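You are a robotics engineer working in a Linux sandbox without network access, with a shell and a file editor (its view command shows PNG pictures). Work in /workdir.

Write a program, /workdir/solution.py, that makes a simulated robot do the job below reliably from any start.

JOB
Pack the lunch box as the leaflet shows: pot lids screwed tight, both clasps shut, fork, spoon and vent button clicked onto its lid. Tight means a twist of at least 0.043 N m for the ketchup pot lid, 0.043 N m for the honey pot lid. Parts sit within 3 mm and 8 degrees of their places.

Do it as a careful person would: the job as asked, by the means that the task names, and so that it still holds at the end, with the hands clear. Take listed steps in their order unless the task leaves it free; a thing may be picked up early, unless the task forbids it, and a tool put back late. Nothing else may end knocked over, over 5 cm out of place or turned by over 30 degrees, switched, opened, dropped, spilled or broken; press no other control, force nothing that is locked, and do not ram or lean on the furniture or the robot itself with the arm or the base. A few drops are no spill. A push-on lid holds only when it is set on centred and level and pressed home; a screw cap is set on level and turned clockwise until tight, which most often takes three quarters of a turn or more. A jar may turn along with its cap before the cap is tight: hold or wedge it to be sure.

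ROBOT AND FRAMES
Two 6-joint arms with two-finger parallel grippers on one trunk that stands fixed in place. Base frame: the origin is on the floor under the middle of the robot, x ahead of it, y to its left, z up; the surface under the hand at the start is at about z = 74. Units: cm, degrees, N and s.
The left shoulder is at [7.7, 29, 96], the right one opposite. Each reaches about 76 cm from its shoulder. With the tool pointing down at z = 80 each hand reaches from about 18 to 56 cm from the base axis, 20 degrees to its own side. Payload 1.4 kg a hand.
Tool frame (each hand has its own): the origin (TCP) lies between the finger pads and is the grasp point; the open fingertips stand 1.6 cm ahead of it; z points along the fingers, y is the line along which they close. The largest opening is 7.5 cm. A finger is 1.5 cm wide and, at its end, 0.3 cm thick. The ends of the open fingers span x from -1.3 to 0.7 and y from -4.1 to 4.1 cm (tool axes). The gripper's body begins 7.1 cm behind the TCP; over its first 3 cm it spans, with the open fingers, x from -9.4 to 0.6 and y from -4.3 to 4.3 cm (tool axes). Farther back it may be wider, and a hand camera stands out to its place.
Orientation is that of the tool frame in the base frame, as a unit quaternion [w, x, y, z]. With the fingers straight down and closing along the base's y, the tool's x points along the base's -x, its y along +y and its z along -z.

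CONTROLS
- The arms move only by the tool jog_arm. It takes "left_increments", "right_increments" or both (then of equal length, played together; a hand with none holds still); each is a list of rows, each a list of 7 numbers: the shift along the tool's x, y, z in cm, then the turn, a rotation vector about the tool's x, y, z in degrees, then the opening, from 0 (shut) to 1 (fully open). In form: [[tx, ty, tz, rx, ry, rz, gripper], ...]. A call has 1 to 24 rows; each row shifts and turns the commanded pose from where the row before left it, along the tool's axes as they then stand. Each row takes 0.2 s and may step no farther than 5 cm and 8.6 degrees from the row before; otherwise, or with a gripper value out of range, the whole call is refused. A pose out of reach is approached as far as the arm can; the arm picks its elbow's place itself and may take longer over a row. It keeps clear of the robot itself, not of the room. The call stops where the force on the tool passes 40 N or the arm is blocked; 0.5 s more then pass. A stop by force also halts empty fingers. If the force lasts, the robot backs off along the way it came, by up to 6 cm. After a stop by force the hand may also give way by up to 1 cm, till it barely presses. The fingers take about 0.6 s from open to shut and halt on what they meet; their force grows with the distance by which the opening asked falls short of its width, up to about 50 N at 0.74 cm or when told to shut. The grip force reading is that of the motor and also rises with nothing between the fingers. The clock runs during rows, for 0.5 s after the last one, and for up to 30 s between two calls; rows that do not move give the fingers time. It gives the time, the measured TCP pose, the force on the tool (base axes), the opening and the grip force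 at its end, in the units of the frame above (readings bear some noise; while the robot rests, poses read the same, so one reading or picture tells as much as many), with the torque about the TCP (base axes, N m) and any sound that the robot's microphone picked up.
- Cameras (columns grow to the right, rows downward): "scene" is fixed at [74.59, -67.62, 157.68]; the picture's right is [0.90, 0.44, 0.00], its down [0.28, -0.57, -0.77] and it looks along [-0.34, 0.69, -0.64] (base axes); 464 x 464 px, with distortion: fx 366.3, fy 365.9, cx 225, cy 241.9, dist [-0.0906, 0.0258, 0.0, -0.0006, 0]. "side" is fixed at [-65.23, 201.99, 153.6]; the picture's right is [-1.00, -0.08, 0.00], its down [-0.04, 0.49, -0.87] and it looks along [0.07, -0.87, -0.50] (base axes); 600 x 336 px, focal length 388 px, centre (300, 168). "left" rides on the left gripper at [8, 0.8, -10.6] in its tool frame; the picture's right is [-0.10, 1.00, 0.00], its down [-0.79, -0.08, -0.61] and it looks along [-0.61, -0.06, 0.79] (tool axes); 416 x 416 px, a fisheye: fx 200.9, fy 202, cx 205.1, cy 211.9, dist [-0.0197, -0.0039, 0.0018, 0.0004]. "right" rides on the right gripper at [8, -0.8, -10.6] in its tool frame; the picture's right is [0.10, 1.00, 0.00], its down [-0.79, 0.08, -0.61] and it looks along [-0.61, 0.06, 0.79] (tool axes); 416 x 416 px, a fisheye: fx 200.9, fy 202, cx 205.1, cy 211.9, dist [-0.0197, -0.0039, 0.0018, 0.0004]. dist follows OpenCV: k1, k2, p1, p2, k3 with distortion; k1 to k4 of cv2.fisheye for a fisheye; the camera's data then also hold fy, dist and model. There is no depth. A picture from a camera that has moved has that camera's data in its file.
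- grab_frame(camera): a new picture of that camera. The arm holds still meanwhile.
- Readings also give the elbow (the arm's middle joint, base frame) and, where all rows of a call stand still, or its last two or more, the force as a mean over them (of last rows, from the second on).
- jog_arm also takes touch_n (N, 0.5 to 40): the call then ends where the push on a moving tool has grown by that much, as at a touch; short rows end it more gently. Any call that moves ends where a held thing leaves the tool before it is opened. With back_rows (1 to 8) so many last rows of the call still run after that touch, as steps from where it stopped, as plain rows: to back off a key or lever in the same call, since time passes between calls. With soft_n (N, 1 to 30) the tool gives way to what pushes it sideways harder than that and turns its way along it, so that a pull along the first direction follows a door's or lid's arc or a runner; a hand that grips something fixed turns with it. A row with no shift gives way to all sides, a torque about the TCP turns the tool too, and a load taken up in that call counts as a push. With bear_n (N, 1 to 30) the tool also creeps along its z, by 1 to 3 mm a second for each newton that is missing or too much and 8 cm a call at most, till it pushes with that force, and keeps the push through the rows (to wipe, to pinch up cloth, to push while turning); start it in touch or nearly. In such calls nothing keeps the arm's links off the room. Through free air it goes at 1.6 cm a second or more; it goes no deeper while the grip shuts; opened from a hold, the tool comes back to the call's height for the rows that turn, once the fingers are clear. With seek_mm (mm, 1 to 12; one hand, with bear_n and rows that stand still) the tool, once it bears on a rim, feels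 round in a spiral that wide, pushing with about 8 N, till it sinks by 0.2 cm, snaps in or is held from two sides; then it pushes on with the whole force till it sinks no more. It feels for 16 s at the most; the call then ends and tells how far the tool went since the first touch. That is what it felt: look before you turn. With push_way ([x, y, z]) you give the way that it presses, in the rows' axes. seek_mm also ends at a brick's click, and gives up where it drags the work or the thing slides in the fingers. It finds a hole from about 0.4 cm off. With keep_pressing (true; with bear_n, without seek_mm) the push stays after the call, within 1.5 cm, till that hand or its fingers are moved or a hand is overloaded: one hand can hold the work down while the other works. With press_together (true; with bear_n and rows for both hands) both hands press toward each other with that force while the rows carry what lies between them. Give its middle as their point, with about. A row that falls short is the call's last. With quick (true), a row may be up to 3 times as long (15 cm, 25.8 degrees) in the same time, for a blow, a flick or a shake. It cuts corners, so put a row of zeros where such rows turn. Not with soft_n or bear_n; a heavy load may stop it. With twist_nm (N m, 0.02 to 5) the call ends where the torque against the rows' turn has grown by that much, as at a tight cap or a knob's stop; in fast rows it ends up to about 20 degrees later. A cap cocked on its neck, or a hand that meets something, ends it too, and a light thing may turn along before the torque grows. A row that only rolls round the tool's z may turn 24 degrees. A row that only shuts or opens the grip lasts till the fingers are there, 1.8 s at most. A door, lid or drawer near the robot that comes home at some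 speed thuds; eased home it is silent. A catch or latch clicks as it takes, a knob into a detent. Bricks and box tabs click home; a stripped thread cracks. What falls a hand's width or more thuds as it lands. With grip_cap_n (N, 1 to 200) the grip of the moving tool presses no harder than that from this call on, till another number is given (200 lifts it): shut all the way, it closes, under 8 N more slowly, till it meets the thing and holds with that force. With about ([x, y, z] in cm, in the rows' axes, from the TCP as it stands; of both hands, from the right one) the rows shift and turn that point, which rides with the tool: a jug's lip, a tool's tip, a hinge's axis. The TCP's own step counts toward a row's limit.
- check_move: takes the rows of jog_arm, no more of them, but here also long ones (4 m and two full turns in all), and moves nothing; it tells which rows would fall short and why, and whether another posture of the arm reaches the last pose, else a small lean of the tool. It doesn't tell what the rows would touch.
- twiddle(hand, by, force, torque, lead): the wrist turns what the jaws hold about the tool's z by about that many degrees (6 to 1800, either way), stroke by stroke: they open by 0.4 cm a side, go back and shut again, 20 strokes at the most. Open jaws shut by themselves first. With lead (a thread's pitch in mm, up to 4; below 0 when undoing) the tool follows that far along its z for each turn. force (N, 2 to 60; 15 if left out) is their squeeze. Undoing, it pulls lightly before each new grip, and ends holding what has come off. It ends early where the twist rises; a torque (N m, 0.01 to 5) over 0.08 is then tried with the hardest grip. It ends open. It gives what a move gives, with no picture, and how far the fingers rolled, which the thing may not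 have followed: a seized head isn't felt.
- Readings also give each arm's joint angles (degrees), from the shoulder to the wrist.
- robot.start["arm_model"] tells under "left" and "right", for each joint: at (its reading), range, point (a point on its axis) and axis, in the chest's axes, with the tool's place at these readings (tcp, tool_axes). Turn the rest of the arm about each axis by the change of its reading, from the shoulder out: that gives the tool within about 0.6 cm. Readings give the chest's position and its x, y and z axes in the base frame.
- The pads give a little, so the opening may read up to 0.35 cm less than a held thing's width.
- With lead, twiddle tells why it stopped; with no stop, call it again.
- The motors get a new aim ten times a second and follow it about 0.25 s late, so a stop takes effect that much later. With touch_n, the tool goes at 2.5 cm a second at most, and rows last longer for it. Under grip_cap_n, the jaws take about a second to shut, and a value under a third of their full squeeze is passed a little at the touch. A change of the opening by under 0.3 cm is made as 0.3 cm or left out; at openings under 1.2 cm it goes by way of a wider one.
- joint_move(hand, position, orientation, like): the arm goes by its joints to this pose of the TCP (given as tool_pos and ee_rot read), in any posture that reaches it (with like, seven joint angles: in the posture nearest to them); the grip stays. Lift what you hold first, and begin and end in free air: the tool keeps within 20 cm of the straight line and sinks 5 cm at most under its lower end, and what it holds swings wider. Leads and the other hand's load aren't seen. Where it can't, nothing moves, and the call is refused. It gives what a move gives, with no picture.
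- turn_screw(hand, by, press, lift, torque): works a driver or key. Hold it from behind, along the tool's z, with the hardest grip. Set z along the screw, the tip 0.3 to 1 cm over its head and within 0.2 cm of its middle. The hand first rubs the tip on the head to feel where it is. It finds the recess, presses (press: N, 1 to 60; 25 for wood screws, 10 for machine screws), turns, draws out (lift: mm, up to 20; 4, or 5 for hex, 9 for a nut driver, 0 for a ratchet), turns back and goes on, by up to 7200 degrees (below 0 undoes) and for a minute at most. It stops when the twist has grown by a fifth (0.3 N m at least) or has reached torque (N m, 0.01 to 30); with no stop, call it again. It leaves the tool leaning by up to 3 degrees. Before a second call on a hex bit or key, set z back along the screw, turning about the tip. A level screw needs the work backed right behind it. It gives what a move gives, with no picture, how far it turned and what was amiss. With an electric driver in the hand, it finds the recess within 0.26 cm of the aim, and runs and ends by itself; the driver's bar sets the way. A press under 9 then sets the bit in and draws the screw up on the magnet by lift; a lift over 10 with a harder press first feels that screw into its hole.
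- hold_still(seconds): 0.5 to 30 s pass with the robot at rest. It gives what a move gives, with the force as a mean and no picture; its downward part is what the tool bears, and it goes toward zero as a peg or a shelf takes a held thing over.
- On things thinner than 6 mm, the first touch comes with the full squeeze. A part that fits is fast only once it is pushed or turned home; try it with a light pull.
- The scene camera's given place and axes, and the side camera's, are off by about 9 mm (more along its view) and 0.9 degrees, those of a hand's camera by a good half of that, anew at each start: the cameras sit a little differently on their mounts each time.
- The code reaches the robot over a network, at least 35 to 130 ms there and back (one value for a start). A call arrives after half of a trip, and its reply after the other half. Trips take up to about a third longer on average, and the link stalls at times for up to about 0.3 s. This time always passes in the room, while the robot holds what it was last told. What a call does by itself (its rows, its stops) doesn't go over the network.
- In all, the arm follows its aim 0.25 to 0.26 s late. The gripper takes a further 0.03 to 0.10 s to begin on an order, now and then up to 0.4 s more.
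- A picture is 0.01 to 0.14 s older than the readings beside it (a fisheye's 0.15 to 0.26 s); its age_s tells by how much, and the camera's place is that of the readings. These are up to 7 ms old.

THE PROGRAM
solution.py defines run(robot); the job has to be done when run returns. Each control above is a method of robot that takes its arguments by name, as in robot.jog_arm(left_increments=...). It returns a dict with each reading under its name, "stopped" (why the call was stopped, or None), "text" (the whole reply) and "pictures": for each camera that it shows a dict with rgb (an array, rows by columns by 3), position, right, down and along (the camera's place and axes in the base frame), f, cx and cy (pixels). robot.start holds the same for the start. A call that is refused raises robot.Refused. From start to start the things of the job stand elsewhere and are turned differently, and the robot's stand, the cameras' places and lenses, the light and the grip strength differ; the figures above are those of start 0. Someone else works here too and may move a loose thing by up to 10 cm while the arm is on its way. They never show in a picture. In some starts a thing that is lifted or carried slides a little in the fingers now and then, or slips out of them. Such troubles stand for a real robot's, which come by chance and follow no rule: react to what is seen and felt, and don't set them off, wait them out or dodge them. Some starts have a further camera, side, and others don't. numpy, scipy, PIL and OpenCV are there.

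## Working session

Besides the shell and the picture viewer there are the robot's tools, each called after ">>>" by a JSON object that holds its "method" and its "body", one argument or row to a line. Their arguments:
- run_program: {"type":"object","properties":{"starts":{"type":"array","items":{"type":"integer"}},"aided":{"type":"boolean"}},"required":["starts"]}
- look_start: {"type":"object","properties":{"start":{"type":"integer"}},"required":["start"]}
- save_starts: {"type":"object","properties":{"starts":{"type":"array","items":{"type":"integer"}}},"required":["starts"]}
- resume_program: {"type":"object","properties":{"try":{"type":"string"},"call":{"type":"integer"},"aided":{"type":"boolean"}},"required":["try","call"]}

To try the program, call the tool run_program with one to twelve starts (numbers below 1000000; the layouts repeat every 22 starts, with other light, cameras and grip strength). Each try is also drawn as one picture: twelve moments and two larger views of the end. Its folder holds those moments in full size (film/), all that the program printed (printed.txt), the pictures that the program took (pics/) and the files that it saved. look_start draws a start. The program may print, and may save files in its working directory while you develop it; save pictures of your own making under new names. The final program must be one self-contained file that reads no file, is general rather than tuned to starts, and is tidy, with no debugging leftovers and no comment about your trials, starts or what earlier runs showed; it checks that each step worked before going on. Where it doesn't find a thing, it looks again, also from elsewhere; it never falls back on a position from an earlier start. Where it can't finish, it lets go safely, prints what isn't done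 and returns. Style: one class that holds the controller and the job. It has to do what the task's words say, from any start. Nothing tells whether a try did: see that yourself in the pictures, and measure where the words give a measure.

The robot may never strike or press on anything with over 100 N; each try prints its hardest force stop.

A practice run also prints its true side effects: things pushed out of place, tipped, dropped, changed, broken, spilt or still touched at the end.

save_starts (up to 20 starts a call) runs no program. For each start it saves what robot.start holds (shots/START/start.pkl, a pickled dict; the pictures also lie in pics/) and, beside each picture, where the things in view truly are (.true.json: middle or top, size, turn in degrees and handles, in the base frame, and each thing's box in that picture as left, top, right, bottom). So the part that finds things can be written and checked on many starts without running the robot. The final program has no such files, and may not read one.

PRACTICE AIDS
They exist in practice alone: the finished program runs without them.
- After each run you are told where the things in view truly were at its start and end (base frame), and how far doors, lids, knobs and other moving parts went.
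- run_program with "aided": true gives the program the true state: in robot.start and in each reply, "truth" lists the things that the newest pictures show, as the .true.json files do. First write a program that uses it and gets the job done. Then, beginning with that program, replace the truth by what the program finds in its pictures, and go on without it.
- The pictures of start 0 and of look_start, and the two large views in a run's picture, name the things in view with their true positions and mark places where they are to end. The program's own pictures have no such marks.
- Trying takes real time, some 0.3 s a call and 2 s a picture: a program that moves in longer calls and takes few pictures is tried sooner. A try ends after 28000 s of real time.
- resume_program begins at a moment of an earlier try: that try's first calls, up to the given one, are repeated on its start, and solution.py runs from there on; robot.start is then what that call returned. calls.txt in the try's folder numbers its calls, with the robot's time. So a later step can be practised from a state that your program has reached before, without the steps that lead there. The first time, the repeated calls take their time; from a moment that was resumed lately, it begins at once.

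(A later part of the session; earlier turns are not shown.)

```bash
cd /workdir && cat src/k_steps.py
```

```text
    # ------------------------------------------------------------ the steps of the job

    def bring_box(self):
        """Clears the way and slides the box to where both hands reach it well."""
        goal = self.workplace()
        self.note("GOAL", goal[:2, 3], heading(goal))
        if np.allclose(goal, self.box.T):
            self.station = goal
            return
        for part, spot in self.parking(goal):
            if spot.cost == np.inf:
                raise RuntimeError(f"there is no place for the {part.name}")
            self.set_aside(part, spot)
        plan = self.pick(self.box, self.effort("box", goal, self.room("box", goal, self.things(self.box))))
        if any(self.in_the_way(part, goal[None])[0] for part in self.loose()):
            raise RuntimeError("the box's way is no longer clear")
        arm, end = plan.arm, goal @ inv(self.box.in_hand)
        self.go(arm, moved(self.tool(arm), 0.5 * Z), moved(end, 0.5 * Z), end, pace=1.0)
        self.release(arm, 1.5)
        self.box.T = pose((*self.box.T[:2, 3], MAT), heading(self.box.T) * Z)
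        self.rise(arm, MAT + 9)
        self.loosen_box(1.0, 4)
        self.seen_box(self.look(arm))
        self.note("box at", gap(self.box.T, goal))
        self.station = self.box.T

    def fetch(self, step):
        """Takes up the part for a step, by way of a free place if no one hand can do it all."""
        part, spot, _ = self.choose(step)
        part.step, room = step, self.seat_room(step)
        if spot:
            self.set_aside(part, spot)
        plan = self.pick(part, self.seating(step, self.box.T, room))
        self.lift(plan.arm)
        plan.room = room[plan.grip, plan.put]
        plan.efforts = self.effort(step.name, self.box.T @ step.place, room)[plan.side, plan.grip]
        return plan

    def pack(self, step):
        """Puts a step's part in its place, and takes it up again for as long as it is seen to sit badly."""
        while True:
            part, _, cost = self.choose(step)
            if part.packed is not None and (part.fault < 1 or part.puts > (0 if step.way == "screw" else 3) or cost > 30):
                break
            if not self.lid_on and (self.station is None or norm(gap(self.box.T, self.station)[:2]) > 3 or cost > 30):
                self.bring_box()
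                save(self, "box")
            self.put(step)
        self.steps.pop(0)
        if part.fault > 1.4:
            self.doubtful.append(step.name)
        if step.way == "cover":
            self.lid_on = [solid(carry(step.place, body.points), body.colour) for body in [LID_PLATE] + LID_BODIES[1:]]

    def put(self, step):
        """Brings a step's part to its place, lets go and looks how it sits."""
        plan = self.fetch(step)
        arm, part = plan.arm, plan.arm.held
        place = step.place @ holds(step.name).turns[plan.put]
        aim = place.copy()
        if step.on:
            aim[:2, 3] += (self.named(step.on)[0].packed - place)[:2, 3] / 2
        getattr(self, step.way)(arm, moved(aim, step.drop * Z), plan)
        if arm.held:
            self.note("put", self.astray(arm, aim), arm.q[2], plan.room)
            self.release(arm, plan.room)
        part.packed, part.puts = aim, part.puts + 1
        self.rise(arm, MAT + max(7.5, place[2, 3] + 5))
        part.fault = self.fault(part, place, self.confirm(part, self.look(arm), self.look_across(arm, part)))

    def fault(self, part, place, support):
        """How badly a packed part is seen to sit; below 1 if it is well in its place."""
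        kind, way = KINDS[part.name], part.step.way
        point = pose(kind.size[2] * (1 if way == "slot" else 0.5) * Z)
        miss = gap(part.packed @ point, place @ point)
        if way == "slot":  # the ribs hold it exactly, if it is between them at all
            fault = max(abs(miss[0]) / 0.5, abs(miss[2]) / 0.6, abs(miss[5]) / 4, (1 - support) / 0.4)
            part.packed = place if fault < 1 else part.packed
        else:
            fault = max(norm(miss[:2]) / 0.28, abs(miss[2] - 0.06) / {"cover": 0.17, "click": 0.19}.get(way, 0.38),
                        norm(miss[3:5]) / {"cover": 1.1, "seat": 11}.get(way, 7),
                        abs(miss[5]) / 6 * (kind.period > 0), (1 - support) / 0.6)
            if abs(miss[2]) < 0.35 and norm(miss[3:5]) < 11:  # it stands level, and its middle shows most surely
                part.packed = nudged(place, miss * (1, 1, 0, 0, 0, 1))
        self.note("END", part.name, fault, miss, *true_local(self, part.name))
        return fault

    def look_across(self, arm, part):
        """A picture of a part just put down, with the hand swung a quarter turn about it."""
        T = moved(self.tool(arm), Z)
        T = turned(T, carry(inv(T), self.where(part)[:3, 3]), -np.copysign(80, arm.q[5] * SIDE[arm.hand]))
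        return self.look_from(arm, self.within_reach(arm, T, 40))

    def bring(self, arm, place):
        """Carries the held part to over its place; gives the tool pose that puts it there."""
        for _ in range(3):
            expected = self.box.T @ place @ inv(arm.held.in_hand)
            self.travel(arm, moved(expected, max(7 - place[2, 3], 2.8) * Z))
            goal = self.sighted(arm, place, 0.12)
            if norm(gap(goal, expected)[:2]) < 1.2:
                break
        return goal

    def aligned(self, arm, place, goal, height):
        """Lines the held part up over its place, at the height where it begins to enter; gives the goal anew."""
        hides = arm.held.name == "box lid"
        if hides:  # the box shows only past a lid that is held askew
            self.go(arm, self.within_reach(arm, self.askew(arm, moved(goal, 2 * Z), 32)), pace=1.3)
            goal = self.sighted(arm, place, 0.03)
            self.go(arm, moved(goal, 2 * Z), pace=1.3, rest=0)
        foot = arm.held.in_hand[:3, 3]
        self.poise(arm, moved(goal, height * Z), foot, 0.06, 0.55)
        if self.above(arm, goal, foot) < height:
            self.sink(arm, moved(goal, (height + 0.4) * Z), foot)
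        if not hides:
            goal = self.sighted(arm, place, 0.03)
        self.trim(arm, moved(goal, height * Z), arm.held.in_hand[:3, 3], 0.035)
        self.note("aligned", self.astray(arm, place))
        return goal

    @staticmethod
    def askew(arm, T, angle):
        """Tool pose T turned about the held part, the way that eases the wrist."""
        return turned(T, arm.held.in_hand[:3, 3], -np.copysign(angle, arm.q[5] * SIDE[arm.hand]))

    def lay(self, arm, place, plan):
        """Holds the part just over its place, no deeper than the fingers go, until it hangs there with the joints at ease."""
        part, plan.room = arm.held, max(plan.room - 0.3, 0)
        deepest = place @ holds(part.name).grips[plan.grip]
        place = moved(place, -part.step.creep * unit(deepest[:3, 0] * (1, 1, 0)))

        def hanging(goal):
            return moved(goal, max((self.seen @ deepest - goal)[2, 3] + 0.1, -0.05) * Z), part.in_hand[:3, 3]
        goal, foot = hanging(self.bring(arm, place))
        self.poise(arm, goal, foot, 0.1, by=[moved(goal, max(6 - place[2, 3], 1.5) * Z)])
        goal, foot = hanging(self.sighted(arm, place, 0.05))
        self.note("anew", self.astray(arm, place))
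        for count in range(12):
            sinking = count < 4 or self.above(arm, goal, foot) > 0.5
            self.trim(arm, goal if sinking else moved(goal, self.above(arm, goal, foot) * Z), foot, 0.04 + 0.004 * count)
            if sinking:
                self.sink(arm, goal, foot, 3, 0.22)
            self.grip(arm, 0)
            self.note("hangs", self.astray(arm, place))
            if norm(self.astray(arm, place)[:2]) < 0.08 + 0.01 * count and abs(self.above(arm, goal, foot)) < 0.18 + 0.08 * count:
                return

    def slot(self, arm, place, plan):
        """A divider is as long as the box is wide, so it passes the rim askew and is turned square over the ribs."""
        goal = self.bring(arm, place)
        for shift in DITHER:
            foot = arm.held.in_hand[:3, 3]
            self.poise(arm, moved(goal, RIB_TOP * Z), foot, 0.12, 1.6)
            askew = self.askew(arm, moved(goal, (RIB_TOP + 0.42) * Z), 22)
            self.trim(arm, askew, foot, 0.08)
            self.note("askew", self.astray(arm, place))
            if self.sink(arm, askew, foot, 4) < 0.2:
                self.note("under rim", self.astray(arm, place))
                self.trim(arm, moved(goal, (RIB_TOP + 0.1) * Z), foot, 0.07)
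                goal, foot = self.sighted(arm, place, 0.03), arm.held.in_hand[:3, 3]
                aim = moved(goal, self.seen[:3, 0] * shift[0])
                self.trim(arm, moved(aim, RIB_TOP * Z), foot, 0.035)
                self.note("aligned", self.astray(arm, place))
                if abs(self.astray(arm, place)[5]) < 1.2 and self.above(arm, goal, foot) < RIB_TOP + 0.7 \
                        and self.sink(arm, moved(aim, (RIB_TOP - 0.6) * Z), foot, 3) < 0.3:
                    self.note("rib", self.astray(arm, place))
                    self.go(arm, moved(goal, -0.1 * Z), pace=0.7)
                    if self.sink(arm, goal, foot) < 0.45:
                        return
            self.note("stuck", self.astray(arm, place))
            self.back_off(arm, RIB_TOP + 2.2 - self.above(arm, goal, foot))
            goal = self.sighted(arm, place, 0.12)
        raise LookupError("the divider does not go into its place")

    def insert(self, arm, place, goal, height, rim, aside=np.inf):
        """Lowers the held part into its seat; while it stays up on a rim or drifts aside, lifts it and aims anew."""
        for shift in DITHER:
            goal = moved(self.aligned(arm, moved(place, shift), goal, height), -self.seen[:3, :3] @ shift)
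            foot = arm.held.in_hand[:3, 3]
            self.sink(arm, moved(goal, self.seen[:3, :3] @ shift - 0.05 * Z), foot, 4)
            self.note("sunk", self.astray(arm, place))
            if self.above(arm, goal, foot) < rim and norm(self.astray(arm, moved(place, shift))[:2]) < aside:
                return goal
            self.back_off(arm, 1.0)
        raise LookupError(f"the {arm.held.name} does not go into its place")

    def seat(self, arm, place, plan):
        goal = self.bring(arm, place)
        self.go(arm, moved(goal, 5.5 * Z), pace=1.3, rest=0)
        self.insert(arm, place, goal, 0.55, 0.3)

    def screw(self, arm, place, plan):
        """Turns the lid on stroke by stroke, bearing down so that the pot holds still, until the twist has risen."""
        self.insert(arm, moved(place, THREAD * Z), self.bring(arm, moved(place, THREAD * Z)), 0.8, 0.3)
        lid, foot = arm.held, arm.held.in_hand[:3, 3]
        free = np.roll(plan.efforts < plan.efforts[plan.put] + 3, -plan.put)
        behind, ahead = (TURN_STEP * int(np.cumprod(run[:6]).sum()) for run in (free[1:], free[:0:-1]))
        start, wound, twists = 0, 0, []
        while wound < 1100 and (wound < 540 or min(twists[-2:]) < np.mean(sorted(twists)[:2]) + 0.05):
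            centre = moved(self.seen @ place, THREAD * (1 - 0.7 * min(wound / 300, 1)) * Z)
            if wound:
                self.grip(arm, KINDS[lid.name].width + 0.6)
                self.send((arm, self.led(arm, self.arc(arm, centre, -ahead, start))), rest=1)
                self.note("back", self.astray(arm, place))
                arm.aim = arm.aim + np.clip(arm.q - arm.expected, -1, 1) / 2
                self.clutch(arm, lid)
            path = self.arc(arm, centre, start, -ahead)
            aims = self.led(arm, path[:1] * 2 + path)
            self.send((arm, [aim + self.strain(arm, aim, -min(7 + 8 * k, 15 if wound < 400 else 18) * Z, foot) for k, aim in enumerate(aims)]))
            wound += start + ahead
            twists.append(self.reply[arm.hand + "_torque"][2])
            self.note("stroke", wound, self.astray(arm, place), arm.width, arm.force, twists[-1])
            self.send((arm, np.linspace(arm.aim, aims[-1], 3)[1:]), rest=0)
            start = min(behind, 120 - ahead)

    def arc(self, arm, centre, start, end):
        """Joint angles that turn the held part about its upright axis."""
        path = [self.joints(arm, centre @ pose(turn=angle * Z) @ inv(arm.held.in_hand))
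                for angle in np.linspace(start, end, int(abs(end - start) / 6.5) + 2)]
        if any(q is None for q in path):
            raise RuntimeError("a place is out of reach")
        return path

    def press_home(self, arm, force):
        """Pushes down harder and harder, up to a force, and eases off."""
        q = arm.q.copy()
        if not self.push(arm, [*np.linspace(4, force, 7), force, force], TIP * Z):
            self.note("press", gap(self.tool(arm), true_tool(arm.hand, q, arm.way, self.errors(arm))), arm.force)
            self.push(arm, (force / 2, 0, 0), TIP * Z, q)

    def cover(self, arm, place, plan):
        """The lid hides the box under it, so the box is first sighted with the lid held to one side."""
        aside = -11 * self.box.T[:3, 1] * np.sign(self.box.T[0, 1])
        self.travel(arm, moved(self.box.T @ place @ inv(arm.held.in_hand), aside + 2.6 * Z))
        goal = self.sighted(arm, place, 0.12)
        self.go(arm, moved(goal, 2.4 * Z), pace=2, rest=0)
        self.insert(arm, place, goal, 0.7, 0.3, 0.19)  # on the rim it stands hardly higher than in it
        self.press_home(arm, 22)

    def click(self, arm, place, plan):
        goal = self.bring(arm, place)
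        for _ in range(3):
            goal = self.insert(arm, place, goal, 0.75, 0.38)
            self.press_home(arm, 29)
            if self.above(arm, goal, arm.held.in_hand[:3, 3]) < 0.25:
                return

    # ------------------------------------------------------------ the clasps

    def clasp_end(self, arm):
        return int(np.sign(self.box.T[1, 0])) * SIDE[arm.hand]

    def at_clasp(self, arm, axes, radius, angle):
        """The tool pose with the shut fingers' tip at a radius and an angle about the hinge of the arm's clasp."""
        tip = carry(self.box.T @ clasp_frame(self.clasp_end(arm), angle), radius * X)
        return pose(tip - axes @ (TIP * Z), axes)

    def clasp_axes(self, arm):
        """The easiest way for the hand to lean so that its fingers point at the clasp from outside."""
        def awkward(yaw, roll, pitch):
            axes = rot((wrapped(heading(self.box.T) + 90, 180) + yaw) * Z) @ rot(-roll * SIDE[arm.hand] * X) \
                @ tool_axes(0, pitch)
            joints = [self.joints(arm, self.at_clasp(arm, axes, *at), 6) for at in ((4.5, -15), (2.4, 85), (7, 50))]
            if any(q is None for q in joints):
                return np.inf, axes
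            return (max(65 - min(q[2] for q in joints), 0) / 15) ** 2 + (yaw / 20) ** 2 + (pitch / 20) ** 2 \
                + ((roll - 58) / 12) ** 2, axes
        cost, axes = min((awkward(yaw, roll, pitch) for yaw in (-20, -10, 0, 10, 20) for roll in (46, 52, 58)
                          for pitch in (0, 10, 20, 30)), key=lambda way: way[0])
        if cost == np.inf:
            raise RuntimeError("a clasp is out of reach")
        return axes

    def swing(self, leans, places, pace):
        """Takes the fingertips of both hands through the same places about their clasps' hinges."""
        return self.send(*[self.route(arm, [self.at_clasp(arm, axes, *at) for at in places], pace)
                           for arm, axes in zip(self.arms, leans)], grip_cap_n=10)

    def clasp_angle(self, view, end):
        """How far a clasp is raised, by a picture."""
        view = Record(**{**vars(view), "blockers": own_body(view) + [(body, self.box.T) for body in [BOX_SHELL] + self.lid_on]})
        return max(np.linspace(CLASP_OPEN, CLASP_SHUT, 13), key=lambda angle: rating(
            fit([(view, clasp(end, angle))], self.box.T, (0.08, 0.08, 0.05, 0.1, 0.1, 0.2), (3, 2))))

    def shut_clasps(self):
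        """Swings both clasps up and pushes them home against each other, so that the box stays put."""
        leans, clicks = [self.clasp_axes(arm) for arm in self.arms], self.clicks
        for arm, axes in zip(self.arms, leans):
            arm.opening, arm.home = 0, False
            self.travel(arm, self.at_clasp(arm, axes, 7, 50))
            self.seen_box(self.look(arm))
        self.swing(leans, [(4.6, 0), (4.2, -18)], 1.5)
        for arm, axes in zip(self.arms, leans):
            self.note("under", gap(self.tool(arm), self.at_clasp(arm, axes, 4.2, -18)), arm.q)
        self.swing(leans, [(2.5, -27)] + [(2.35, angle) for angle in range(-10, 80, 17)], 0.7)
        for force in (4, 8, 12, 16, 20, 24, 28, 31):
            stopped = self.send(*[(arm, [self.bearing(
                arm, self.joints(arm, self.at_clasp(arm, axes, 2.3, 81)),
                force * (-self.clasp_end(arm) * self.box.T[:3, 0] - 0.2 * Z), TIP * Z)]) for arm, axes in zip(self.arms, leans)])
            if stopped or self.clicks >= clicks + 2:
                break
        for arm, axes in zip(self.arms, leans):
            self.note("shove", force, gap(self.tool(arm), self.at_clasp(arm, axes, 2.3, 81)), arm.force)
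        self.send(*[(arm, np.linspace(arm.aim, arm.q, 4)[1:]) for arm in self.arms], rest=0)
        self.swing(leans, [(4.5, 50), (7, 50)], 1.5)
        self.clasps = {1: CLASP_SHUT, -1: CLASP_SHUT}
        self.loosen_box(0.6, 3)
        for arm in self.arms:
            view = self.look(arm)
            self.seen_box(view)
            self.clasps[self.clasp_end(arm)] = self.clasp_angle(view, self.clasp_end(arm))
            self.note("shut", view.support, self.clasps, self.clicks - clicks, view=view)
        if self.clicks >= clicks + 2:
            self.clasps = {1: CLASP_SHUT, -1: CLASP_SHUT}
        if min(self.clasps.values()) < CLASP_SHUT:
            raise LookupError("a clasp is still open")
```

```bash
cd /workdir && cat src/d_control.py src/j_handle.py
```

```text
class LunchPacker:
    """Drives both arms by what their cameras show, and packs the box step by step."""

    def __init__(self, robot):
        self.robot = robot
        self.arms = [Record(hand=hand, slots=slice(30 * i, 30 * i + 30), mount=nominal_mount(hand), q=None,
                            way=np.zeros(6), play=JOINT_PLAY.copy(), moves=0, opening=WIDEST, held=None,
                            gains=np.ones(3), home=True, eased=False)
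                     for i, hand in enumerate(SIDE)]
        self.state = np.r_[ERRORS_MEAN.ravel(), ERRORS_MEAN.ravel()]
        self.doubt = np.diag(np.r_[ERRORS_SPREAD.ravel(), ERRORS_SPREAD.ravel(), np.ones(6)] ** 2)
        self.box, self.parts, self.mat = thing("box", None), [], None
        self.clicks, self.clasps, self.lid_on = 0, {1: CLASP_OPEN, -1: CLASP_OPEN}, []
        self.steps, self.doubtful, self.station, self.surveys, self.sweeps = list(STEPS), [], None, 0, 0
        self.read(robot.start)
        for arm in self.arms:
            arm.aim = arm.q.copy()

    # ------------------------------------------------------------ moving

    def read(self, reply):
        self.reply = reply
        self.clicks += reply["text"].lower().count("click")
        for arm in self.arms:
            w, *xyz = reply[arm.hand + "_ee_rot"]
            T = pose(reply[arm.hand + "_tool_pos"], Rotation.from_quat([*xyz, w]).as_matrix())
            q = np.delete(reply[arm.hand + "_joint angles"], 2)
            J = jacobian(arm.hand, q) / READING_NOISE[:, None]
            q += np.linalg.solve(J.T @ J + np.eye(6) / 0.035 ** 2, J.T @ (gap(T, forward(arm.hand, q)) / READING_NOISE))
            if arm.q is not None:
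                arm.way = np.clip(arm.way + (q - arm.q) / 0.2, -1, 1)
            arm.q, arm.width = q, reply[arm.hand + "_width"]
            arm.force = np.array(reply.get(arm.hand + "_mean force", reply[arm.hand + "_wrist_force"]))

    def errors(self, arm):
        return self.state[arm.slots].reshape(5, 6)

    def tool(self, arm):
        """The true pose of the tool, as far as it is known."""
        return true_tool(arm.hand, arm.q, arm.way, self.errors(arm))

    def joints(self, arm, T, margin=0.0):
        """The joint readings for a true tool pose; None where it is out of reach."""
        q = true_joints(arm.hand, T, self.errors(arm))
        return q if q is not None and allowed(q, margin) else None

    @staticmethod
    def rows(arm, aims):
        """The rows that take the arm's command through these joint angles."""
        rows = []
        for aim in np.clip(np.reshape(aims, (-1, 6)), JOINT_LOW - 3, JOINT_HIGH + 1):
            step = gap(forward(arm.hand, aim), forward(arm.hand, arm.aim))
            count = int(max(norm(step[:3]) / 4.6, norm(step[3:]) / 8.0)) + 1
            poses = [forward(arm.hand, q) for q in np.linspace(arm.aim, aim, count + 1)]
            rows += map(increment, poses, poses[1:])
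            arm.aim, arm.eased = aim, False
        return rows

    def send(self, *moves, rest=2, alarms=4, **options):
        """Plays (arm, joint aims) pairs together; tells whether the robot stopped early.

        Where the robot reports that the held thing has left, the fingers are shut anew to feel whether it has.
        """
        plans = [(arm, self.rows(arm, aims)) for arm, aims in moves]
        count = max(len(rows) for _, rows in plans) + rest
        for first in range(0, count, 24):
            self.read(self.robot.jog_arm(**options, **{
                arm.hand + "_increments": [row + [float(np.clip(arm.opening / WIDEST, 0, 1))]
                                           for row in (rows + [[0.0] * 6] * count)[first:min(first + 24, count)]]
                for arm, rows in plans}))
            stopped = self.reply["stopped"] or "out of reach" in self.reply["text"]
            for arm, aims in moves:
                if stopped:
                    arm.aim, arm.moves = arm.q.copy(), 0
                if arm.held and not arm.opening and arm.width < arm.held.narrowest:
                    self.lose(arm)
                if "left the tool" in str(stopped) and alarms:
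                    self.send((arm, []), rest=5, alarms=0)
                    ahead = aims[np.argmin(norm(np.subtract(aims, arm.q))):] if len(aims) else []
                    return self.send((arm, ahead), rest=rest, alarms=alarms - 1, **options)
            if stopped:
                return True
        return False

    def too_near(self, arm, poses):
        """Whether the robot would hold the hand back from its body or its other arm on the way through these true poses."""
        poses = [forward(arm.hand, arm.aim)] + [forward(arm.hand, rough_joints(arm.hand, T, self.errors(arm))) for T in poses]
        rows = [row + [arm.opening / WIDEST] for row in map(increment, poses, poses[1:])]
        answer = self.robot.check_move(**{arm.hand + "_increments": rows})["text"]
        return "robot's body" in answer or "other arm" in answer

    def lose(self, arm):
        part, arm.held = arm.held, None
        if part is not self.box:
            part.T = self.tool(arm) @ part.in_hand
        raise LookupError(f"the {part.name} has slipped out of the fingers")

    def led(self, arm, path):
        """Joint aims that run ahead of the path by what the joints' friction holds back."""
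        aims, last, lead = [], arm.q, np.clip(arm.aim - arm.q, -arm.play, arm.play)
        slack, way = self.errors(arm)[2], arm.way
        for q in path:
            change = q - slack * way - last
            moves = np.abs(change) > 0.08
            way = np.where(moves, np.sign(change), way)
            lead = np.where(moves, way * arm.play, lead)
            last = np.where(moves, q - slack * way, last)
            aims.append(last + lead)
        arm.expected = last
        return aims

    def line(self, arm, start, end, pace):
        """Joint angles along a straight line of the tool, easing off at both ends."""
        first, last = (true_joints(arm.hand, T, self.errors(arm)) for T in (start, end))
        if last is None:
            raise RuntimeError("a place is out of reach")
        first = arm.q if first is None else first
        speeds = np.full(6, min(3 * pace, 7))
        speeds[2] = min(speeds[2], 0.13 * (min(first[2], last[2]) - 12))  # a straight elbow is hard to steer
        count = int(max(norm(end[:3, 3] - start[:3, 3]) / pace, np.abs((last - first) / speeds).max())) + 1
        count += count // 3
        path = []
        for k in range(1, count + 1):
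            part = k / count - 0.25 * np.sin(2 * np.pi * k / count) / np.pi
            blend = first + (last - first) * part
            T = true_tool(arm.hand, blend, 0, self.errors(arm))
            T[:3, 3] = start[:3, 3] + (end[:3, 3] - start[:3, 3]) * part
            q = self.joints(arm, T)
            path.append(blend if q is None else q)
        return path

    def route(self, arm, poses, pace):
        path, start = [], self.tool(arm)
        for end in poses:
            path += self.line(arm, start, end, pace)
            start = end
        return arm, self.led(arm, path)

    def go(self, arm, *poses, pace=3.0, **options):
        """Moves the tool through true poses, `pace` cm to a row."""
        return self.send(self.route(arm, poses, pace), **options)

    def glide(self, arm, *poses, pace=4.5):
        """Moves through free air, and learns from where the arm comes to rest how it trails its command."""
        start = arm.q.copy()
        if self.go(arm, *poses, pace=pace, rest=2 if self.joints(arm, poses[-1])[2] > 50 else 4):
            self.send((arm, []), rest=5)
            if self.go(arm, *poses[-2:], pace=1.5) and norm(gap(self.tool(arm), poses[-1])[:3]) > 2:
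                raise LookupError("something is in the hand's way")
        miss = np.clip(arm.q - arm.expected, -1.5, 1.5)
        arm.moves += 1
        arm.aim = arm.aim + miss / min(arm.moves, 6)
        if arm.moves > 3:
            far = np.abs(arm.q - start) > 3
            arm.play = np.clip(arm.play - 0.1 * miss * arm.way * far, 0.5 * JOINT_PLAY, 1.8 * JOINT_PLAY)

    def back_off(self, arm, height):
        """Lifts the tool after it has borne on something, which leaves it unknown how the arm trails its command."""
        T = self.within_reach(arm, moved(self.tool(arm), height * Z))
        for _ in range(3):
            arm.moves = 0
            self.glide(arm, T, pace=0.7)
            if abs(self.above(arm, T, TIP * Z)) < 0.3:
                return

    def nudge(self, arm, change):
        """Turns joints by small angles, taking up their friction; the others are eased so that they stay put."""
        start, way, lead = arm.q.copy(), np.sign(change), arm.aim - arm.q
        ahead = np.maximum(0.85 * np.abs(change), 0.1) + np.clip(lead * way, 0.5 * arm.play, 2.5 * arm.play + 0.5)
        self.send((arm, [arm.q + np.where(way, way * ahead, np.clip(lead, -0.4 * arm.play, 0.4 * arm.play))]), rest=1)
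        went = np.sign(arm.q - start) * (np.abs(arm.q - start) > 0.15)  # such joints stand just behind their aims
        arm.aim = arm.aim + 0.4 * np.abs(went) * (arm.q + went * arm.play - arm.aim)

    def shortfall(self, arm, goal, point):
        """How the shoulder and the wrist have to turn to bring a point of the tool where the goal has it."""
        tool = self.tool(arm)
        J = shifted_origin(tool[:3, :3] @ point) @ jacobian(arm.hand, arm.q)
        miss = gap(goal @ pose(point), tool @ pose(point))
        change = np.zeros(6)
        change[[1, 3, 4, 5]] = np.linalg.solve(J[np.ix_([0, 1, 2, 5], [1, 3, 4, 5])], miss[[0, 1, 2, 5]])
        return change, J

    def poise(self, arm, goal, point, tolerance, height=0.45, by=()):
        """Stands the tool just over its goal, so that the shoulder alone can bring it down there.

        A single joint keeps to its arc whatever the friction does, and the wrist trims most finely.
        """
        q = self.joints(arm, goal)
        if q is None:
            raise RuntimeError("a place is out of reach")
        q[1] += height / jacobian(arm.hand, q)[2, 1]
        self.go(arm, *by, true_tool(arm.hand, q, 0, self.errors(arm)), pace=1.3, rest=1)
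        self.trim(arm, goal, point, tolerance)

    def trim(self, arm, goal, point, tolerance):
        for count in range(10):
            change, J = self.shortfall(arm, goal, point)
            change[:3] = 0
            change[np.abs(change) * (norm(J[:3].T) + 0.12 * np.abs(J[5])) < tolerance] = 0
            if count and not change.any():
                break
            self.nudge(arm, change)

    def sink(self, arm, goal, point, tries=2, give=np.inf):
        """Brings the tool down by the shoulder, until the joints beyond it give way by that many degrees;
        tells how far over the goal it stays."""
        start = arm.q.copy()
        for _ in range(tries):
            change, J = self.shortfall(arm, goal, point)
            if -0.2 < -change[1] * J[2, 1] < 0.07 or np.abs(arm.q - start)[2:5].max() > give:
                break
            self.nudge(arm, change * (0, 1, 0, 0, 0, 0))
        return self.above(arm, goal, point)

    def above(self, arm, goal, point):
        return (carry(self.tool(arm), point) - carry(goal, point))[2]

    @staticmethod
    def strain(arm, q, force, point):
        """How far the aims have to lie beyond joint angles q to push with a force at a point of the tool."""
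        J = shifted_origin(forward(arm.hand, q)[:3, :3] @ point) @ jacobian(arm.hand, q)
        return np.degrees(J[:3].T @ force) / 100 / STIFFNESS

    def bearing(self, arm, q, force, point):
        """The joint aims with which the arm, standing at q, pushes so in spite of its friction."""
        extra = self.strain(arm, q, force, point)
        return q + extra + np.clip(extra, -arm.play, arm.play)

    def grip(self, arm, opening, rest=2, **options):
        """Moves the fingers, with the joints eased so that they stay put."""
        arm.opening = opening
        self.send((arm, [] if arm.eased else [arm.q]), rest=rest + arm.eased, **options)
        arm.eased = True

    def pace_off(self, arm, bite):
        """Gently shutting fingers go in strides; sets the opening so that one stride ends at this width.

        A stride that ended at the very touch would be followed by a whole one more.
        """
        wanted = bite + STRIDE * max(round((arm.opening - bite) / STRIDE), 1)
        order = wanted - 0.03
        for _ in range(3):
            self.grip(arm, order + 0.6, 1)
            self.grip(arm, order)
            if abs(arm.width - wanted) < 0.035:
                return
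            order += 0.6 * (wanted - arm.width)

    def clutch(self, arm, part):
        """Shuts the fingers on a part, as gently as it needs, and waits until they bear on it and it gives no more.

        The soft parts get time enough in one call, for fingers that are started anew at the touch overshoot.
        """
        squeeze = KINDS[part.name].squeeze
        for _ in range(4):
            before = arm.width
            self.grip(arm, 0, 4 if squeeze > 10 else 14, grip_cap_n=squeeze)
            if squeeze < 2 or self.reply[arm.hand + "_grasp_force"] > 0.35 * squeeze and (squeeze > 10 or arm.width > before - 0.08):
                return
    # ------------------------------------------------------------ handling the parts

    def among(self, view, part):
        """The view with all that may hide the part as its blockers."""
        near = self.where(part)[:3, 3] if part is not view.arm.held else view.tool[:3, 3]
        blockers = own_body(view)
        for name, T in self.things(part, view.arm.held):
            away = beside(name, carry(inv(T), near))
            if name == "box":
                blockers += [(body, T) for body in BOX_WALLS + BOX_RIBS + self.box_bodies()[1:]]
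            elif away < 12 and not (name.endswith("cup") and away < 0):
                blockers += [(body, T) for body in KINDS[name].bodies]
        return Record(**{**vars(view), "blockers": blockers})

    def lowest(self, arm, T):
        points = gripper_points(0.0)
        if arm.held:
            points = np.concatenate([points, carry(arm.held.in_hand, sole(arm.held.name))])
        return carry(T, points)[:, 2].min()

    def travel(self, arm, T):
        """Takes the tool to T, no higher than it must to clear what lies on the way."""
        here = self.tool(arm)
        way = np.linspace(here[:3, 3], T[:3, 3], 16)
        width = 7 + (KINDS[arm.held.name].size[0] / 2 if arm.held else 0)
        top = max([MAT] + [place[2, 3] + KINDS[name].size[2] for name, place in self.things(arm.held)
                           if beside(name, carry(inv(place), way)).min() < width])
        rises = [top + 2.0 - self.lowest(arm, end) for end in (here, T)]
        poses = [self.within_reach(arm, moved(end, rise * Z)) for end, rise in zip((here, T), rises) if rise > 0.4]
        self.glide(arm, *poses, self.within_reach(arm, T), pace=3.0 if arm.held else 4.5)

    def look_from(self, arm, T):
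        """A picture from pose T, or from as much farther ahead as the camera needs to see past the robot's body."""
        T = moved(T, max(ROBOT_FRONT - carry(T, CAMERA_AT)[0], 0) * X)
        if norm(gap(T, self.tool(arm))) > 0.5:
            self.travel(arm, T)
        return self.look(arm)

    def locate(self, part, view):
        """Finds a lying part anew from close by."""
        if part.packed is not None:
            return self.confirm(part, view)
        if spacing(part.name, part.T, [("box", self.box.T)]) < 8:
            self.sight_box(view)
        views = [self.among(view, part)]
        found = self.fit_lying(part.name, part.T, views, (16, 12, 8, 5, 3))
        if found.support < 0.8:
            found = max([found] + [self.fit_lying(part.name, moved(part.T, rot(angle * Z) @ X), views, (10, 7, 5, 3))
                                   for angle in range(0, 360, 60)], key=rating)
        self.note("locate", part.name, gap(found.T, part.T), lean(found.T), found.support, found.miss, view=view, part=(part.name, found.T))
        if found.support < 0.5:
            raise LookupError(f"the {part.name} is not where it was")
        part.T = found.T

    def inspect(self, part, *views):
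        """Finds anew how a part lies in or on the box, if it shows clearly; its height and lean show only in two views."""
        sights = []
        for view in views:
            self.seen = self.seen_box(view)
            into_box, view = inv(self.seen), self.among(view, part)
            view.T, view.blockers = into_box @ view.T, [(body, into_box @ T) for body, T in view.blockers]
            sights.append((view, KINDS[part.name].bodies))
        spread = (0.5, 0.5, 0.3, 3, 3, 5) if len(views) > 1 else (0.5, 0.5, 0.06, 0.5, 0.5, 5)
        found = fit(sights, part.packed, spread, (10, 7, 5, 3, 2, 2), bloom=BLOOM)
        for view in views: self.note("inspect", part.name, gap(found.T, part.packed), found.support, found.miss, view.support, view=view, part=(part.name, self.box.T @ found.T))
        if found.support > 0.35:
            part.packed = found.T
        return found.support

    def confirm(self, part, *views):
        """Inspects a part that has to be in its place by now."""
        support = self.inspect(part, *views)
        if support <= 0.35:
            part.T, part.packed = self.where(part), None
            raise LookupError(f"the {part.name} is not in its place")
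        return support

    def seen_box(self, view):
        """The box's pose as seen from a view, looking farther and farther from where it stood."""
        before = self.doubt.copy()
        for shift in (1.2, 11, 0):
            box = self.sight_box(view)
            if box is not None:
                return box
            self.note("nobox", view.support, view=view)
            self.loosen_box(shift, 3 + shift)
        self.doubt = before
        raise LookupError("the box is not where it was")

    def measure(self, arm, view, slide, twist=1.5):
        """Finds how the held part sits in the fingers: about as it did, or else where it has slid to."""
        part, view = arm.held, self.among(view, arm.held)
        before, pads, long = view.tool @ part.in_hand, view.tool @ pose(Z), KINDS[part.name].period > 0
        axes = shifted_origin(before[:3, 3] - pads[:3, 3]) @ np.kron(np.eye(2), view.tool[:3, :3])
        leeway = np.array([slide, 0.05 * twist, slide, twist, slide * (40 if long else 8), twist])
        spread, sights = axes @ np.diag(leeway ** 2) @ axes.T, [(view, squashed(part.name, arm.width))]

        def best(starts, spread, reaches):
            return max((fit(sights, start, spread, reaches, before, BLOOM) for start in starts), key=rating)
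        tilts = (0, 6, -6) if long and slide > 0.1 else (0,)
        found = best([pads @ pose(turn=tilt * Y) @ inv(pads) @ before for tilt in tilts], spread,
                     (16, 12, 8, 5, 3, 2, 2) if twist > 2 else (8, 5, 3, 2, 2))
        change = gap(found.T, before)
        plain = norm(change[:3]) > 0.2 + slide or found.support < 0.45
        if plain or found.support < 0.8 or np.abs(np.linalg.solve(axes, change) / leeway).max() > 1.8:
            slid = best([moved(before, -drop * Z) for drop in (0, 0.6, 1.2)],
                        spread + np.diag(np.square([0.1, 0.1, 0.6, 3, 3, 1])), (12, 8, 5, 3, 2, 2))
            self.note("slid?", gap(inv(view.tool) @ slid.T, part.in_hand), rating(slid), rating(found))
            found = slid if rating(slid) > rating(found) + (-0.03 if plain else 0.1) else found
        self.note("measure", part.name, gap(inv(view.tool) @ found.T, part.in_hand), found.support, found.miss,
                  view=view, part=(part.name, found.T))
        if found.support < 0.33:
            raise LookupError(f"the {part.name} does not sit well in the fingers")
        part.in_hand = inv(view.tool) @ found.T

    def permitted(self, part, plan):
        """Whether the robot lets the hand take a part as planned; notes it if not."""
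        goal = self.where(part) @ holds(part.name).tools[plan.grip, plan.take]
        if berth(goal) < 4 and self.too_near(plan.arm, [moved(goal, HOVER * Z), goal, moved(goal, (-0.6, 0, -0.2))]):
            self.note("refused", part.name, berth(goal))
            part.refused.append((plan.side, plan.grip, plan.take))
            return False
        return True

    def allowed_plan(self, part, putting):
        """The easiest plan whose hold the robot allows."""
        for _ in range(80):
            plan = self.plan(part, putting)
            if plan.cost == np.inf:
                break
            if self.permitted(part, plan):
                return plan
        raise RuntimeError(f"the {part.name} is out of reach")

    def approach(self, part, putting):
        """Plans how to take a part and looks at it from over there, until plan and picture agree."""
        ways = holds(part.name)
        for _ in range(4):
            plan, before = self.allowed_plan(part, putting), self.where(part)
            self.note("PLAN", part.name, plan.arm.hand, plan.cost, 180 - lean(ways.grips[plan.grip]), plan.room)
            self.use(plan.arm)
            least = 0.8 if part.packed is None else 0  # the fingers' backs may edge a loose neighbour aside
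            plan.arm.opening = min(ways.spans[plan.grip] + max(0.2 + 1.1 * plan.room, least), WIDEST)
            view = self.look_from(plan.arm, moved(before @ ways.tools[plan.grip, plan.take], HOVER * Z))
            if part is self.box:
                self.seen_box(view)
            else:
                self.locate(part, view)
            effort, room = self.taking(part)
            if norm(gap(self.where(part), before)[:3]) < 2 and room[plan.grip, plan.take] > 0.5 * plan.room \
                    and effort[plan.side, plan.grip, plan.take] < np.inf and self.permitted(part, plan):
                break
        return plan

    def pick(self, part, putting):
        """Takes a part in the way that best suits where it is to go; gives the plan."""
        kind, ways, plan = KINDS[part.name], holds(part.name), self.approach(part, putting)
        arm, T = plan.arm, self.where(part)
        T, grip = T @ ways.turns[plan.take], ways.grips[plan.grip]
        goal = T @ grip
        above = moved(goal, max(kind.size[2] - kind.tips + 0.7, 2) * Z)
        across = [moved(goal, HOVER * Z)] if norm(gap(goal, self.tool(arm))[:2]) > 2 else []
        if part.name in BITES:
            self.pace_off(arm, BITES[part.name])
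            self.note("paced", arm.width, (arm.width - BITES[part.name]) / STRIDE)
        self.poise(arm, goal, TIP * Z, 0.15, 0.35, by=across + [above])
        if self.sink(arm, moved(goal, 0.05 * Z), TIP * Z) > 0.3 and self.sink(arm, goal, TIP * Z, 3) > 0.45:
            part.refused.append((plan.side, plan.grip, plan.take))
            raise LookupError(f"the fingers do not get down beside the {part.name}")
        self.note("down", gap(self.tool(arm), goal))
        self.clutch(arm, part)
        self.note("picked", gap(self.tool(arm), goal), arm.width, self.reply[arm.hand + "_grasp_force"])
        span = ways.spans[plan.grip]
        if not max(0.7 * kind.width - 0.3, 0.12) < arm.width < span + 0.7 or self.reply[arm.hand + "_grasp_force"] < 0.35:
            raise LookupError(f"the fingers missed the {part.name}")
        part.in_hand = nudged(inv(grip), gap(inv(self.tool(arm)) @ T, inv(grip)) * (1, 0, 1, 0, 1, 0))
        if ways.skews[plan.grip]:  # the fingers turn it toward square as they close
            turn = ways.skews[plan.grip] * (1 - ramp(arm.width, kind.width, span))
            pivot = pose(carry(grip, TIP * Z))
            part.in_hand = part.in_hand @ pivot @ pose(turn=turn * Z) @ inv(pivot)
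        width = min(arm.width, kind.width)
        part.T, part.packed, part.fault, part.refused, arm.held = T, None, np.inf, [], part
        part.narrowest = max(0.45 * width, width - 0.7)
        return plan

    def lift(self, arm, height=4.0):
        self.go(arm, self.within_reach(arm, moved(self.tool(arm), height * Z)), pace=1.8, rest=0)

    def sighted(self, arm, place, slide):
        """The tool pose that brings the held part to a place in the box, by a new picture of both."""
        view = self.look(arm)
        self.seen = self.seen_box(view)
        self.measure(arm, view, slide)
        return self.seen @ place @ inv(arm.held.in_hand)

    def astray(self, arm, place):
        """How far the held part is from a place in the box."""
        return gap(inv(self.seen) @ self.tool(arm) @ arm.held.in_hand, place)

    def push(self, arm, forces, point, q=None):
        """Pushes down with these forces in turn, one to a row."""
        q = arm.q.copy() if q is None else q
        return self.send((arm, [self.bearing(arm, q, -force * Z, point) for force in forces]), rest=0)

    def release(self, arm, room):
        """Opens the fingers as far as there is room."""
        part = arm.held
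        part.T, arm.held = self.tool(arm) @ part.in_hand, None
        self.grip(arm, max(KINDS[part.name].width + 0.25 + min(room, 1.0), arm.width + 0.38, 1.25))

    def rise(self, arm, height):
        """Draws the fingers out along their length, and then up until their tips are at a height."""
        if arm.opening > arm.width + 0.3:  # their backs bear on something, which would come along
            self.grip(arm, arm.width - 0.2)
        out = self.within_reach(arm, self.tool(arm) @ pose(-1.8 * Z))
        self.go(arm, out, self.within_reach(arm, moved(out, max(height - self.lowest(arm, out), 0.5) * Z)), pace=1.5,
                grip_cap_n=200)

    def set_aside(self, part, spot):
        plan = self.pick(part, spot.effort)
        self.lift(plan.arm)
        self.set_down(plan.arm, spot.T @ holds(part.name).turns[plan.put], 1.5 if holds(part.name).square[plan.grip] else 6)
        self.locate(part, self.look_from(plan.arm, self.tool(plan.arm)))

    def set_down(self, arm, T, twist=0.0):
        """Stands the held part at T; given how far it may be twisted in the fingers, looks at it first."""
        part = arm.held
        self.travel(arm, moved(T @ inv(part.in_hand), 2.5 * Z))
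        if twist:
            self.measure(arm, self.look(arm), 0.15, twist)
        goal = T @ inv(part.in_hand)
        self.poise(arm, goal, part.in_hand[:3, 3], 0.3 if twist else 0.05, 0.3)
        self.sink(arm, moved(goal, -0.1 * Z), part.in_hand[:3, 3])
        self.release(arm, 1.0)
        self.rise(arm, MAT + 5)
```

```bash
cd /workdir && cat src/e_see.py src/f_views.py src/h_find.py
```

```text
    # ------------------------------------------------------------ seeing

    def look(self, arm):
        picture = self.robot.grab_frame(camera=arm.hand)["pictures"][arm.hand]
        view = make_view(picture, np.eye(4), arm.gains)
        view.held = arm.held and (arm.held.name, arm.held.in_hand)
        view.arm, view.q, view.way, view.width = arm, arm.q.copy(), arm.way.copy(), arm.width
        return self.placed(view)

    def placed(self, view):
        """Gives a view its camera's pose, by the present calibration."""
        view.tool = true_tool(view.arm.hand, view.q, view.way, self.errors(view.arm))
        view.T = view.tool @ view.arm.mount
        view.blockers = own_body(view)
        if view.held:
            view.blockers += [(body, view.tool @ view.held[1]) for body in KINDS[view.held[0]].bodies]
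        return view

    def fit_mount(self, arm, views):
        """Finds how the camera sits on the hand from where it sees the fingers."""
        built = nominal_mount(arm.hand)
        lever = shifted_origin(-built[:3, 3])
        sights = [(Record(**{**vars(view), "T": built, "blockers": []}), gripper(round(view.width, 1)))
                  for view in views]
        found = fit(sights, np.eye(4), lever @ np.diag(MOUNT_SPREAD ** 2) @ lever.T, (16, 10, 6, 4, 3, 2, 2))
        arm.mount = inv(found.T) @ built
        return found

    def box_doubt(self, view):
        """How the unknowns shift the box in a view, and how far off it may therefore be seen."""
        lever = shifted_origin(self.box.T[:3, 3] - view.tool[:3, 3])
        slope = np.zeros((6, len(self.doubt)))
        slope[:, view.arm.slots] = -lever @ error_slopes(view.arm.hand, view.q, view.way)
        slope[:, -6:] = np.eye(6)
        return slope, slope @ self.doubt @ slope.T + lever @ np.diag(POSE_NOISE ** 2) @ lever.T

    def learn(self, view, found):
        """Lets a fit of the box improve both the arm's calibration and the box's pose."""
        slope, spread = self.box_doubt(view)
        gain = self.doubt @ slope.T @ np.linalg.inv(spread)
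        step = gain @ gap(found.T, self.box.T)
        self.doubt -= gain @ (spread - found.cov) @ gain.T
        self.state += step[:-6]
        self.box.T = nudged(self.box.T, step[-6:])
    def over(self, arm, point, turn=0.0, pitch=0.0):
        """Tool axes above a point, turned and pitched from the way the arm reaches out to it."""
        return tool_axes(np.degrees(np.arctan2(point[1] - 30 * SIDE[arm.hand], point[0] - 6)) + turn, pitch)

    def within_reach(self, arm, T, elbow=26):
        """T, drawn back toward the shoulder as far as the arm needs."""
        inward = unit(np.r_[(6, 30 * SIDE[arm.hand]) - T[:2, 3], 0])
        for back in np.arange(0, 40, 1.0):
            q = self.joints(arm, moved(T, back * inward), 2)
            if q is not None and q[2] > elbow:
                return moved(T, back * inward)
        raise RuntimeError("a place is out of reach")

    def vantage(self, arm, point, distance, turn=0.0, pitch=10.0):
        """A tool pose from which the camera sees the point clear of the fingers."""
        axes = self.over(arm, point, turn, pitch)
        return self.within_reach(arm, pose(point - axes @ (CAMERA_AT + distance * unit(Z - 0.25 * X)), axes), 45)

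    def home(self, arm):
        return pose((25, 38 * SIDE[arm.hand], 99), tool_axes(0, 0))

    def retire(self, arm):
        if not arm.home:
            self.travel(arm, self.home(arm))
            arm.home = True

    def use(self, arm):
        """Clears the table of the other arm."""
        self.retire(self.arms[arm is self.arms[0]])
        arm.home = False
    # ------------------------------------------------------------ finding the parts

    def find_mat(self, views):
        def beige(view):
            red, green, blue = channels(view)
            warmth = (red - blue) / (green + 1)
            return np.where((np.abs(warmth - 0.08) < 0.24) & (red > 0.85 * green), ramp(warmth, 0.0, 0.15), 0.5)
        self.mat = next(candidates("mat", mapper(views, MAT)(beige), np.arange(78, 102, 0.5)), None)
        if self.mat is None:
            raise LookupError("the mat is not to be seen")

    def off_mat(self, points):
        return beside("mat", carry(inv(self.mat), points))

    def ring_end(self, views):
        """Above zero if the rings lie toward the box's x, below zero if they lie the other way."""
        angles = np.radians(np.arange(0, 360, 10))
        circle = np.c_[np.cos(angles), np.sin(angles), 0 * angles]
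        total = 0.0
        for view in views:
            eye = view.T[:3, 3]
            walls = [(body, self.box.T) for body in BOX_WALLS] + view.blockers
            for end in (1, -1):
                rings = carry(self.box.T, [np.concatenate([circle * radius + (7.8 * end, side, 0.6) for side in (3.6, -3.6)])
                                           for radius in np.arange(1.7, 2.9, 0.1)])
                pixels = project(view, rings)
                free = np.min([entry(body, T, eye, unit(rings[6] - eye)) for body, T in walls], 0) > norm(rings[6] - eye)
                shade = np.log(sample(channels(view)[1], pixels) + 5)
                ridge = np.minimum(np.abs(np.diff(shade, 2, 0)).sum(0), 0.6)[free & in_picture(view, pixels[6])]
                total += end * ridge.mean() if len(ridge) > 20 else 0
        return total

    def rests(self, name, T):
        """The poses in which a part may lie at T, flat or leaning on the mat's edge, and how unsure each is."""
        level = pose((*T[:2, 3], 0), heading(T) * Z)
        if name == "divider":
            return [(moved(level, (MAT + 0.5) * Z), np.array([1, 1, 0.15, 0.5, 0.5, 8]))]
        points, planes = carry(level, sole(name)), []
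        outside = self.off_mat(points)
        rows = np.c_[np.ones(len(points)), (points - level[:3, 3])[:, :2]]
        for edge in (0, 0.8, -0.8):
            ground = np.where(outside < edge, MAT, TABLE)
            plane = ground[0] * X if np.ptp(ground) == 0 else linprog(X, -rows, -ground, bounds=(None, None)).x
            if all(norm((plane - other) * (1, 8, 8)) > 0.5 for other in planes):
                planes.append(plane)
        return [(pose((*T[:2, 3], z), rot(np.degrees([dy, -dx, 0])) @ level[:3, :3]),
                 np.array([1, 1, 0.2, 5, 5, 8] if np.hypot(dx, dy) > 0.01 else [1, 1, 0.1, 0.5, 0.5, 8]))
                for z, dx, dy in planes if np.hypot(dx, dy) < 0.7] or [(moved(level, MAT * Z), np.array([1, 1, 0.4, 5, 5, 8]))]

    def fit_lying(self, name, T, views, reaches):
        """Fits a part that lies near T, in whichever way of resting suits the pictures best."""
        sights = [(view, KINDS[name].bodies) for view in views]
        prior, spread = self.rests(name, T)[0]
        T = fit(sights, T, spread + (0, 0, 0.1, 0, 0, 0), reaches, prior).T
        found = max((fit(sights, prior, spread, (5, 3, 2, 2), bloom=BLOOM) for prior, spread in self.rests(name, T)), key=rating)
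        found.T[2, 3] += max(TABLE - carry(found.T, sole(name))[:, 2].min(), 0)
        return found

    def showing(self, views, point, count):
        """The nearest views in which nothing known hides the point."""
        def shows(view):
            way = point - view.T[:3, 3]
            return in_picture(view, project(view, point[None]))[0] and all(
                entry(body, T, view.T[:3, 3], unit(way)[None])[0] > norm(way) for body, T in view.blockers)
        return sorted(filter(shows, views), key=lambda view: norm(point - view.T[:3, 3]))[:count]

    def examine(self, name, T, views):
        """Fits a kind near T in several views, and rates how much it looks the part."""
        bodies = KINDS[name].bodies
        views = self.showing(views, carry(T, KINDS[name].size[2] * 0.7 * Z), 6)
        if len(views) < 2:
            return thing(name, T)
        T = self.fit_lying(name, T, views, (10, 7, 5, 3)).T
        ratings = [rating(fit([(view, bodies)], T, (0.12, 0.12, 0.05, 0.5, 0.5, 0.5), (3, 2))) for view in views]
        afloat = max(min(abs(T[2, 3] - prior[2, 3]) for prior, _ in self.rests(name, T)) - 0.2, 0)
        return thing(name, T, np.mean(ratings) / (1 + (afloat / 0.7) ** 2))

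    def sightings(self, names, views, known):
        """All that may be a part of one of these names, apart from the known things."""
        level, found = None, []
        for name in sorted(set(names), key=lambda name: KINDS[name].size[2]):
            kind = KINDS[name]
            if level != round(0.7 * kind.size[2]):
                level = round(0.7 * kind.size[2])
                average = mapper(views, MAT + level)
            votes = average(lambda view: tint(view, kind.colour))
            others = [other for other in known if (name, other.name) != ("divider", "rack")]
            places = [T for T in candidates(name, votes, range(0, 180 if kind.period else 1, 5))
                      if self.off_mat(T[:3, 3]) < 16 and not any(overlaps(other, name, T) for other in others)]
            found += [self.examine(name, self.rests(name, T)[0][0] @ pose(turn=turn * Z), views)
                      for T in places[:12 if kind.colour in ("yellow", "cream", "amber") else 3 + 2 * names.count(name)]
                      for turn in ((0, 180) if kind.period == 360 else (0,))]
        return found

    def search(self, parts, views):
        """Finds the parts outside the box, for choice where they were or near there; gives the missing ones."""
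        for view in views:
            self.placed(view).blockers.append((BOX_SHELL, self.box.T))
        known, wanted, found = [self.box] + self.named("rack"), [], []
        for part in parts:
            if part.T is not None:
                found.append(self.examine(part.name, part.T, views))
                if found[-1].rating > 0.6 and norm(gap(found[-1].T, part.T)[:2]) < 2:
                    part.T = found.pop().T
                    known.append(part)
                    continue
            wanted.append(part)
        spots = []
        for seen in sorted(found + self.sightings([part.name for part in wanted], views, known), key=lambda seen: -seen.rating):
            spot = next((spot for spot in spots if overlaps(next(iter(spot.values())), seen.name, seen.T)), None)
            if spot is None:
                spots.append({seen.name: seen})
            else:
                spot.setdefault(seen.name, seen)

        def likelihood(part, spot):
            seen = spot.get(part.name)
            if seen is None or part.T is None:
                return seen.rating if seen else 0
            return seen.rating * (0.8 - 0.3 * ramp(norm(gap(seen.T, part.T)[:2]), 12, 25))
        ratings = np.reshape([likelihood(part, spot) for part in wanted for spot in spots], (len(wanted), len(spots)))
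        ratings[ratings < 0.27] = 0
        matches = {i: k for i, k in zip(*linear_sum_assignment(-ratings)) if ratings[i, k]}
        for i, k in matches.items():
            self.note("found", wanted[i].name, spots[k][wanted[i].name].T[:3, 3], spots[k][wanted[i].name].rating)
            wanted[i].T, wanted[i].refused = spots[k][wanted[i].name].T, []
        return [part for i, part in enumerate(wanted) if i not in matches]
```

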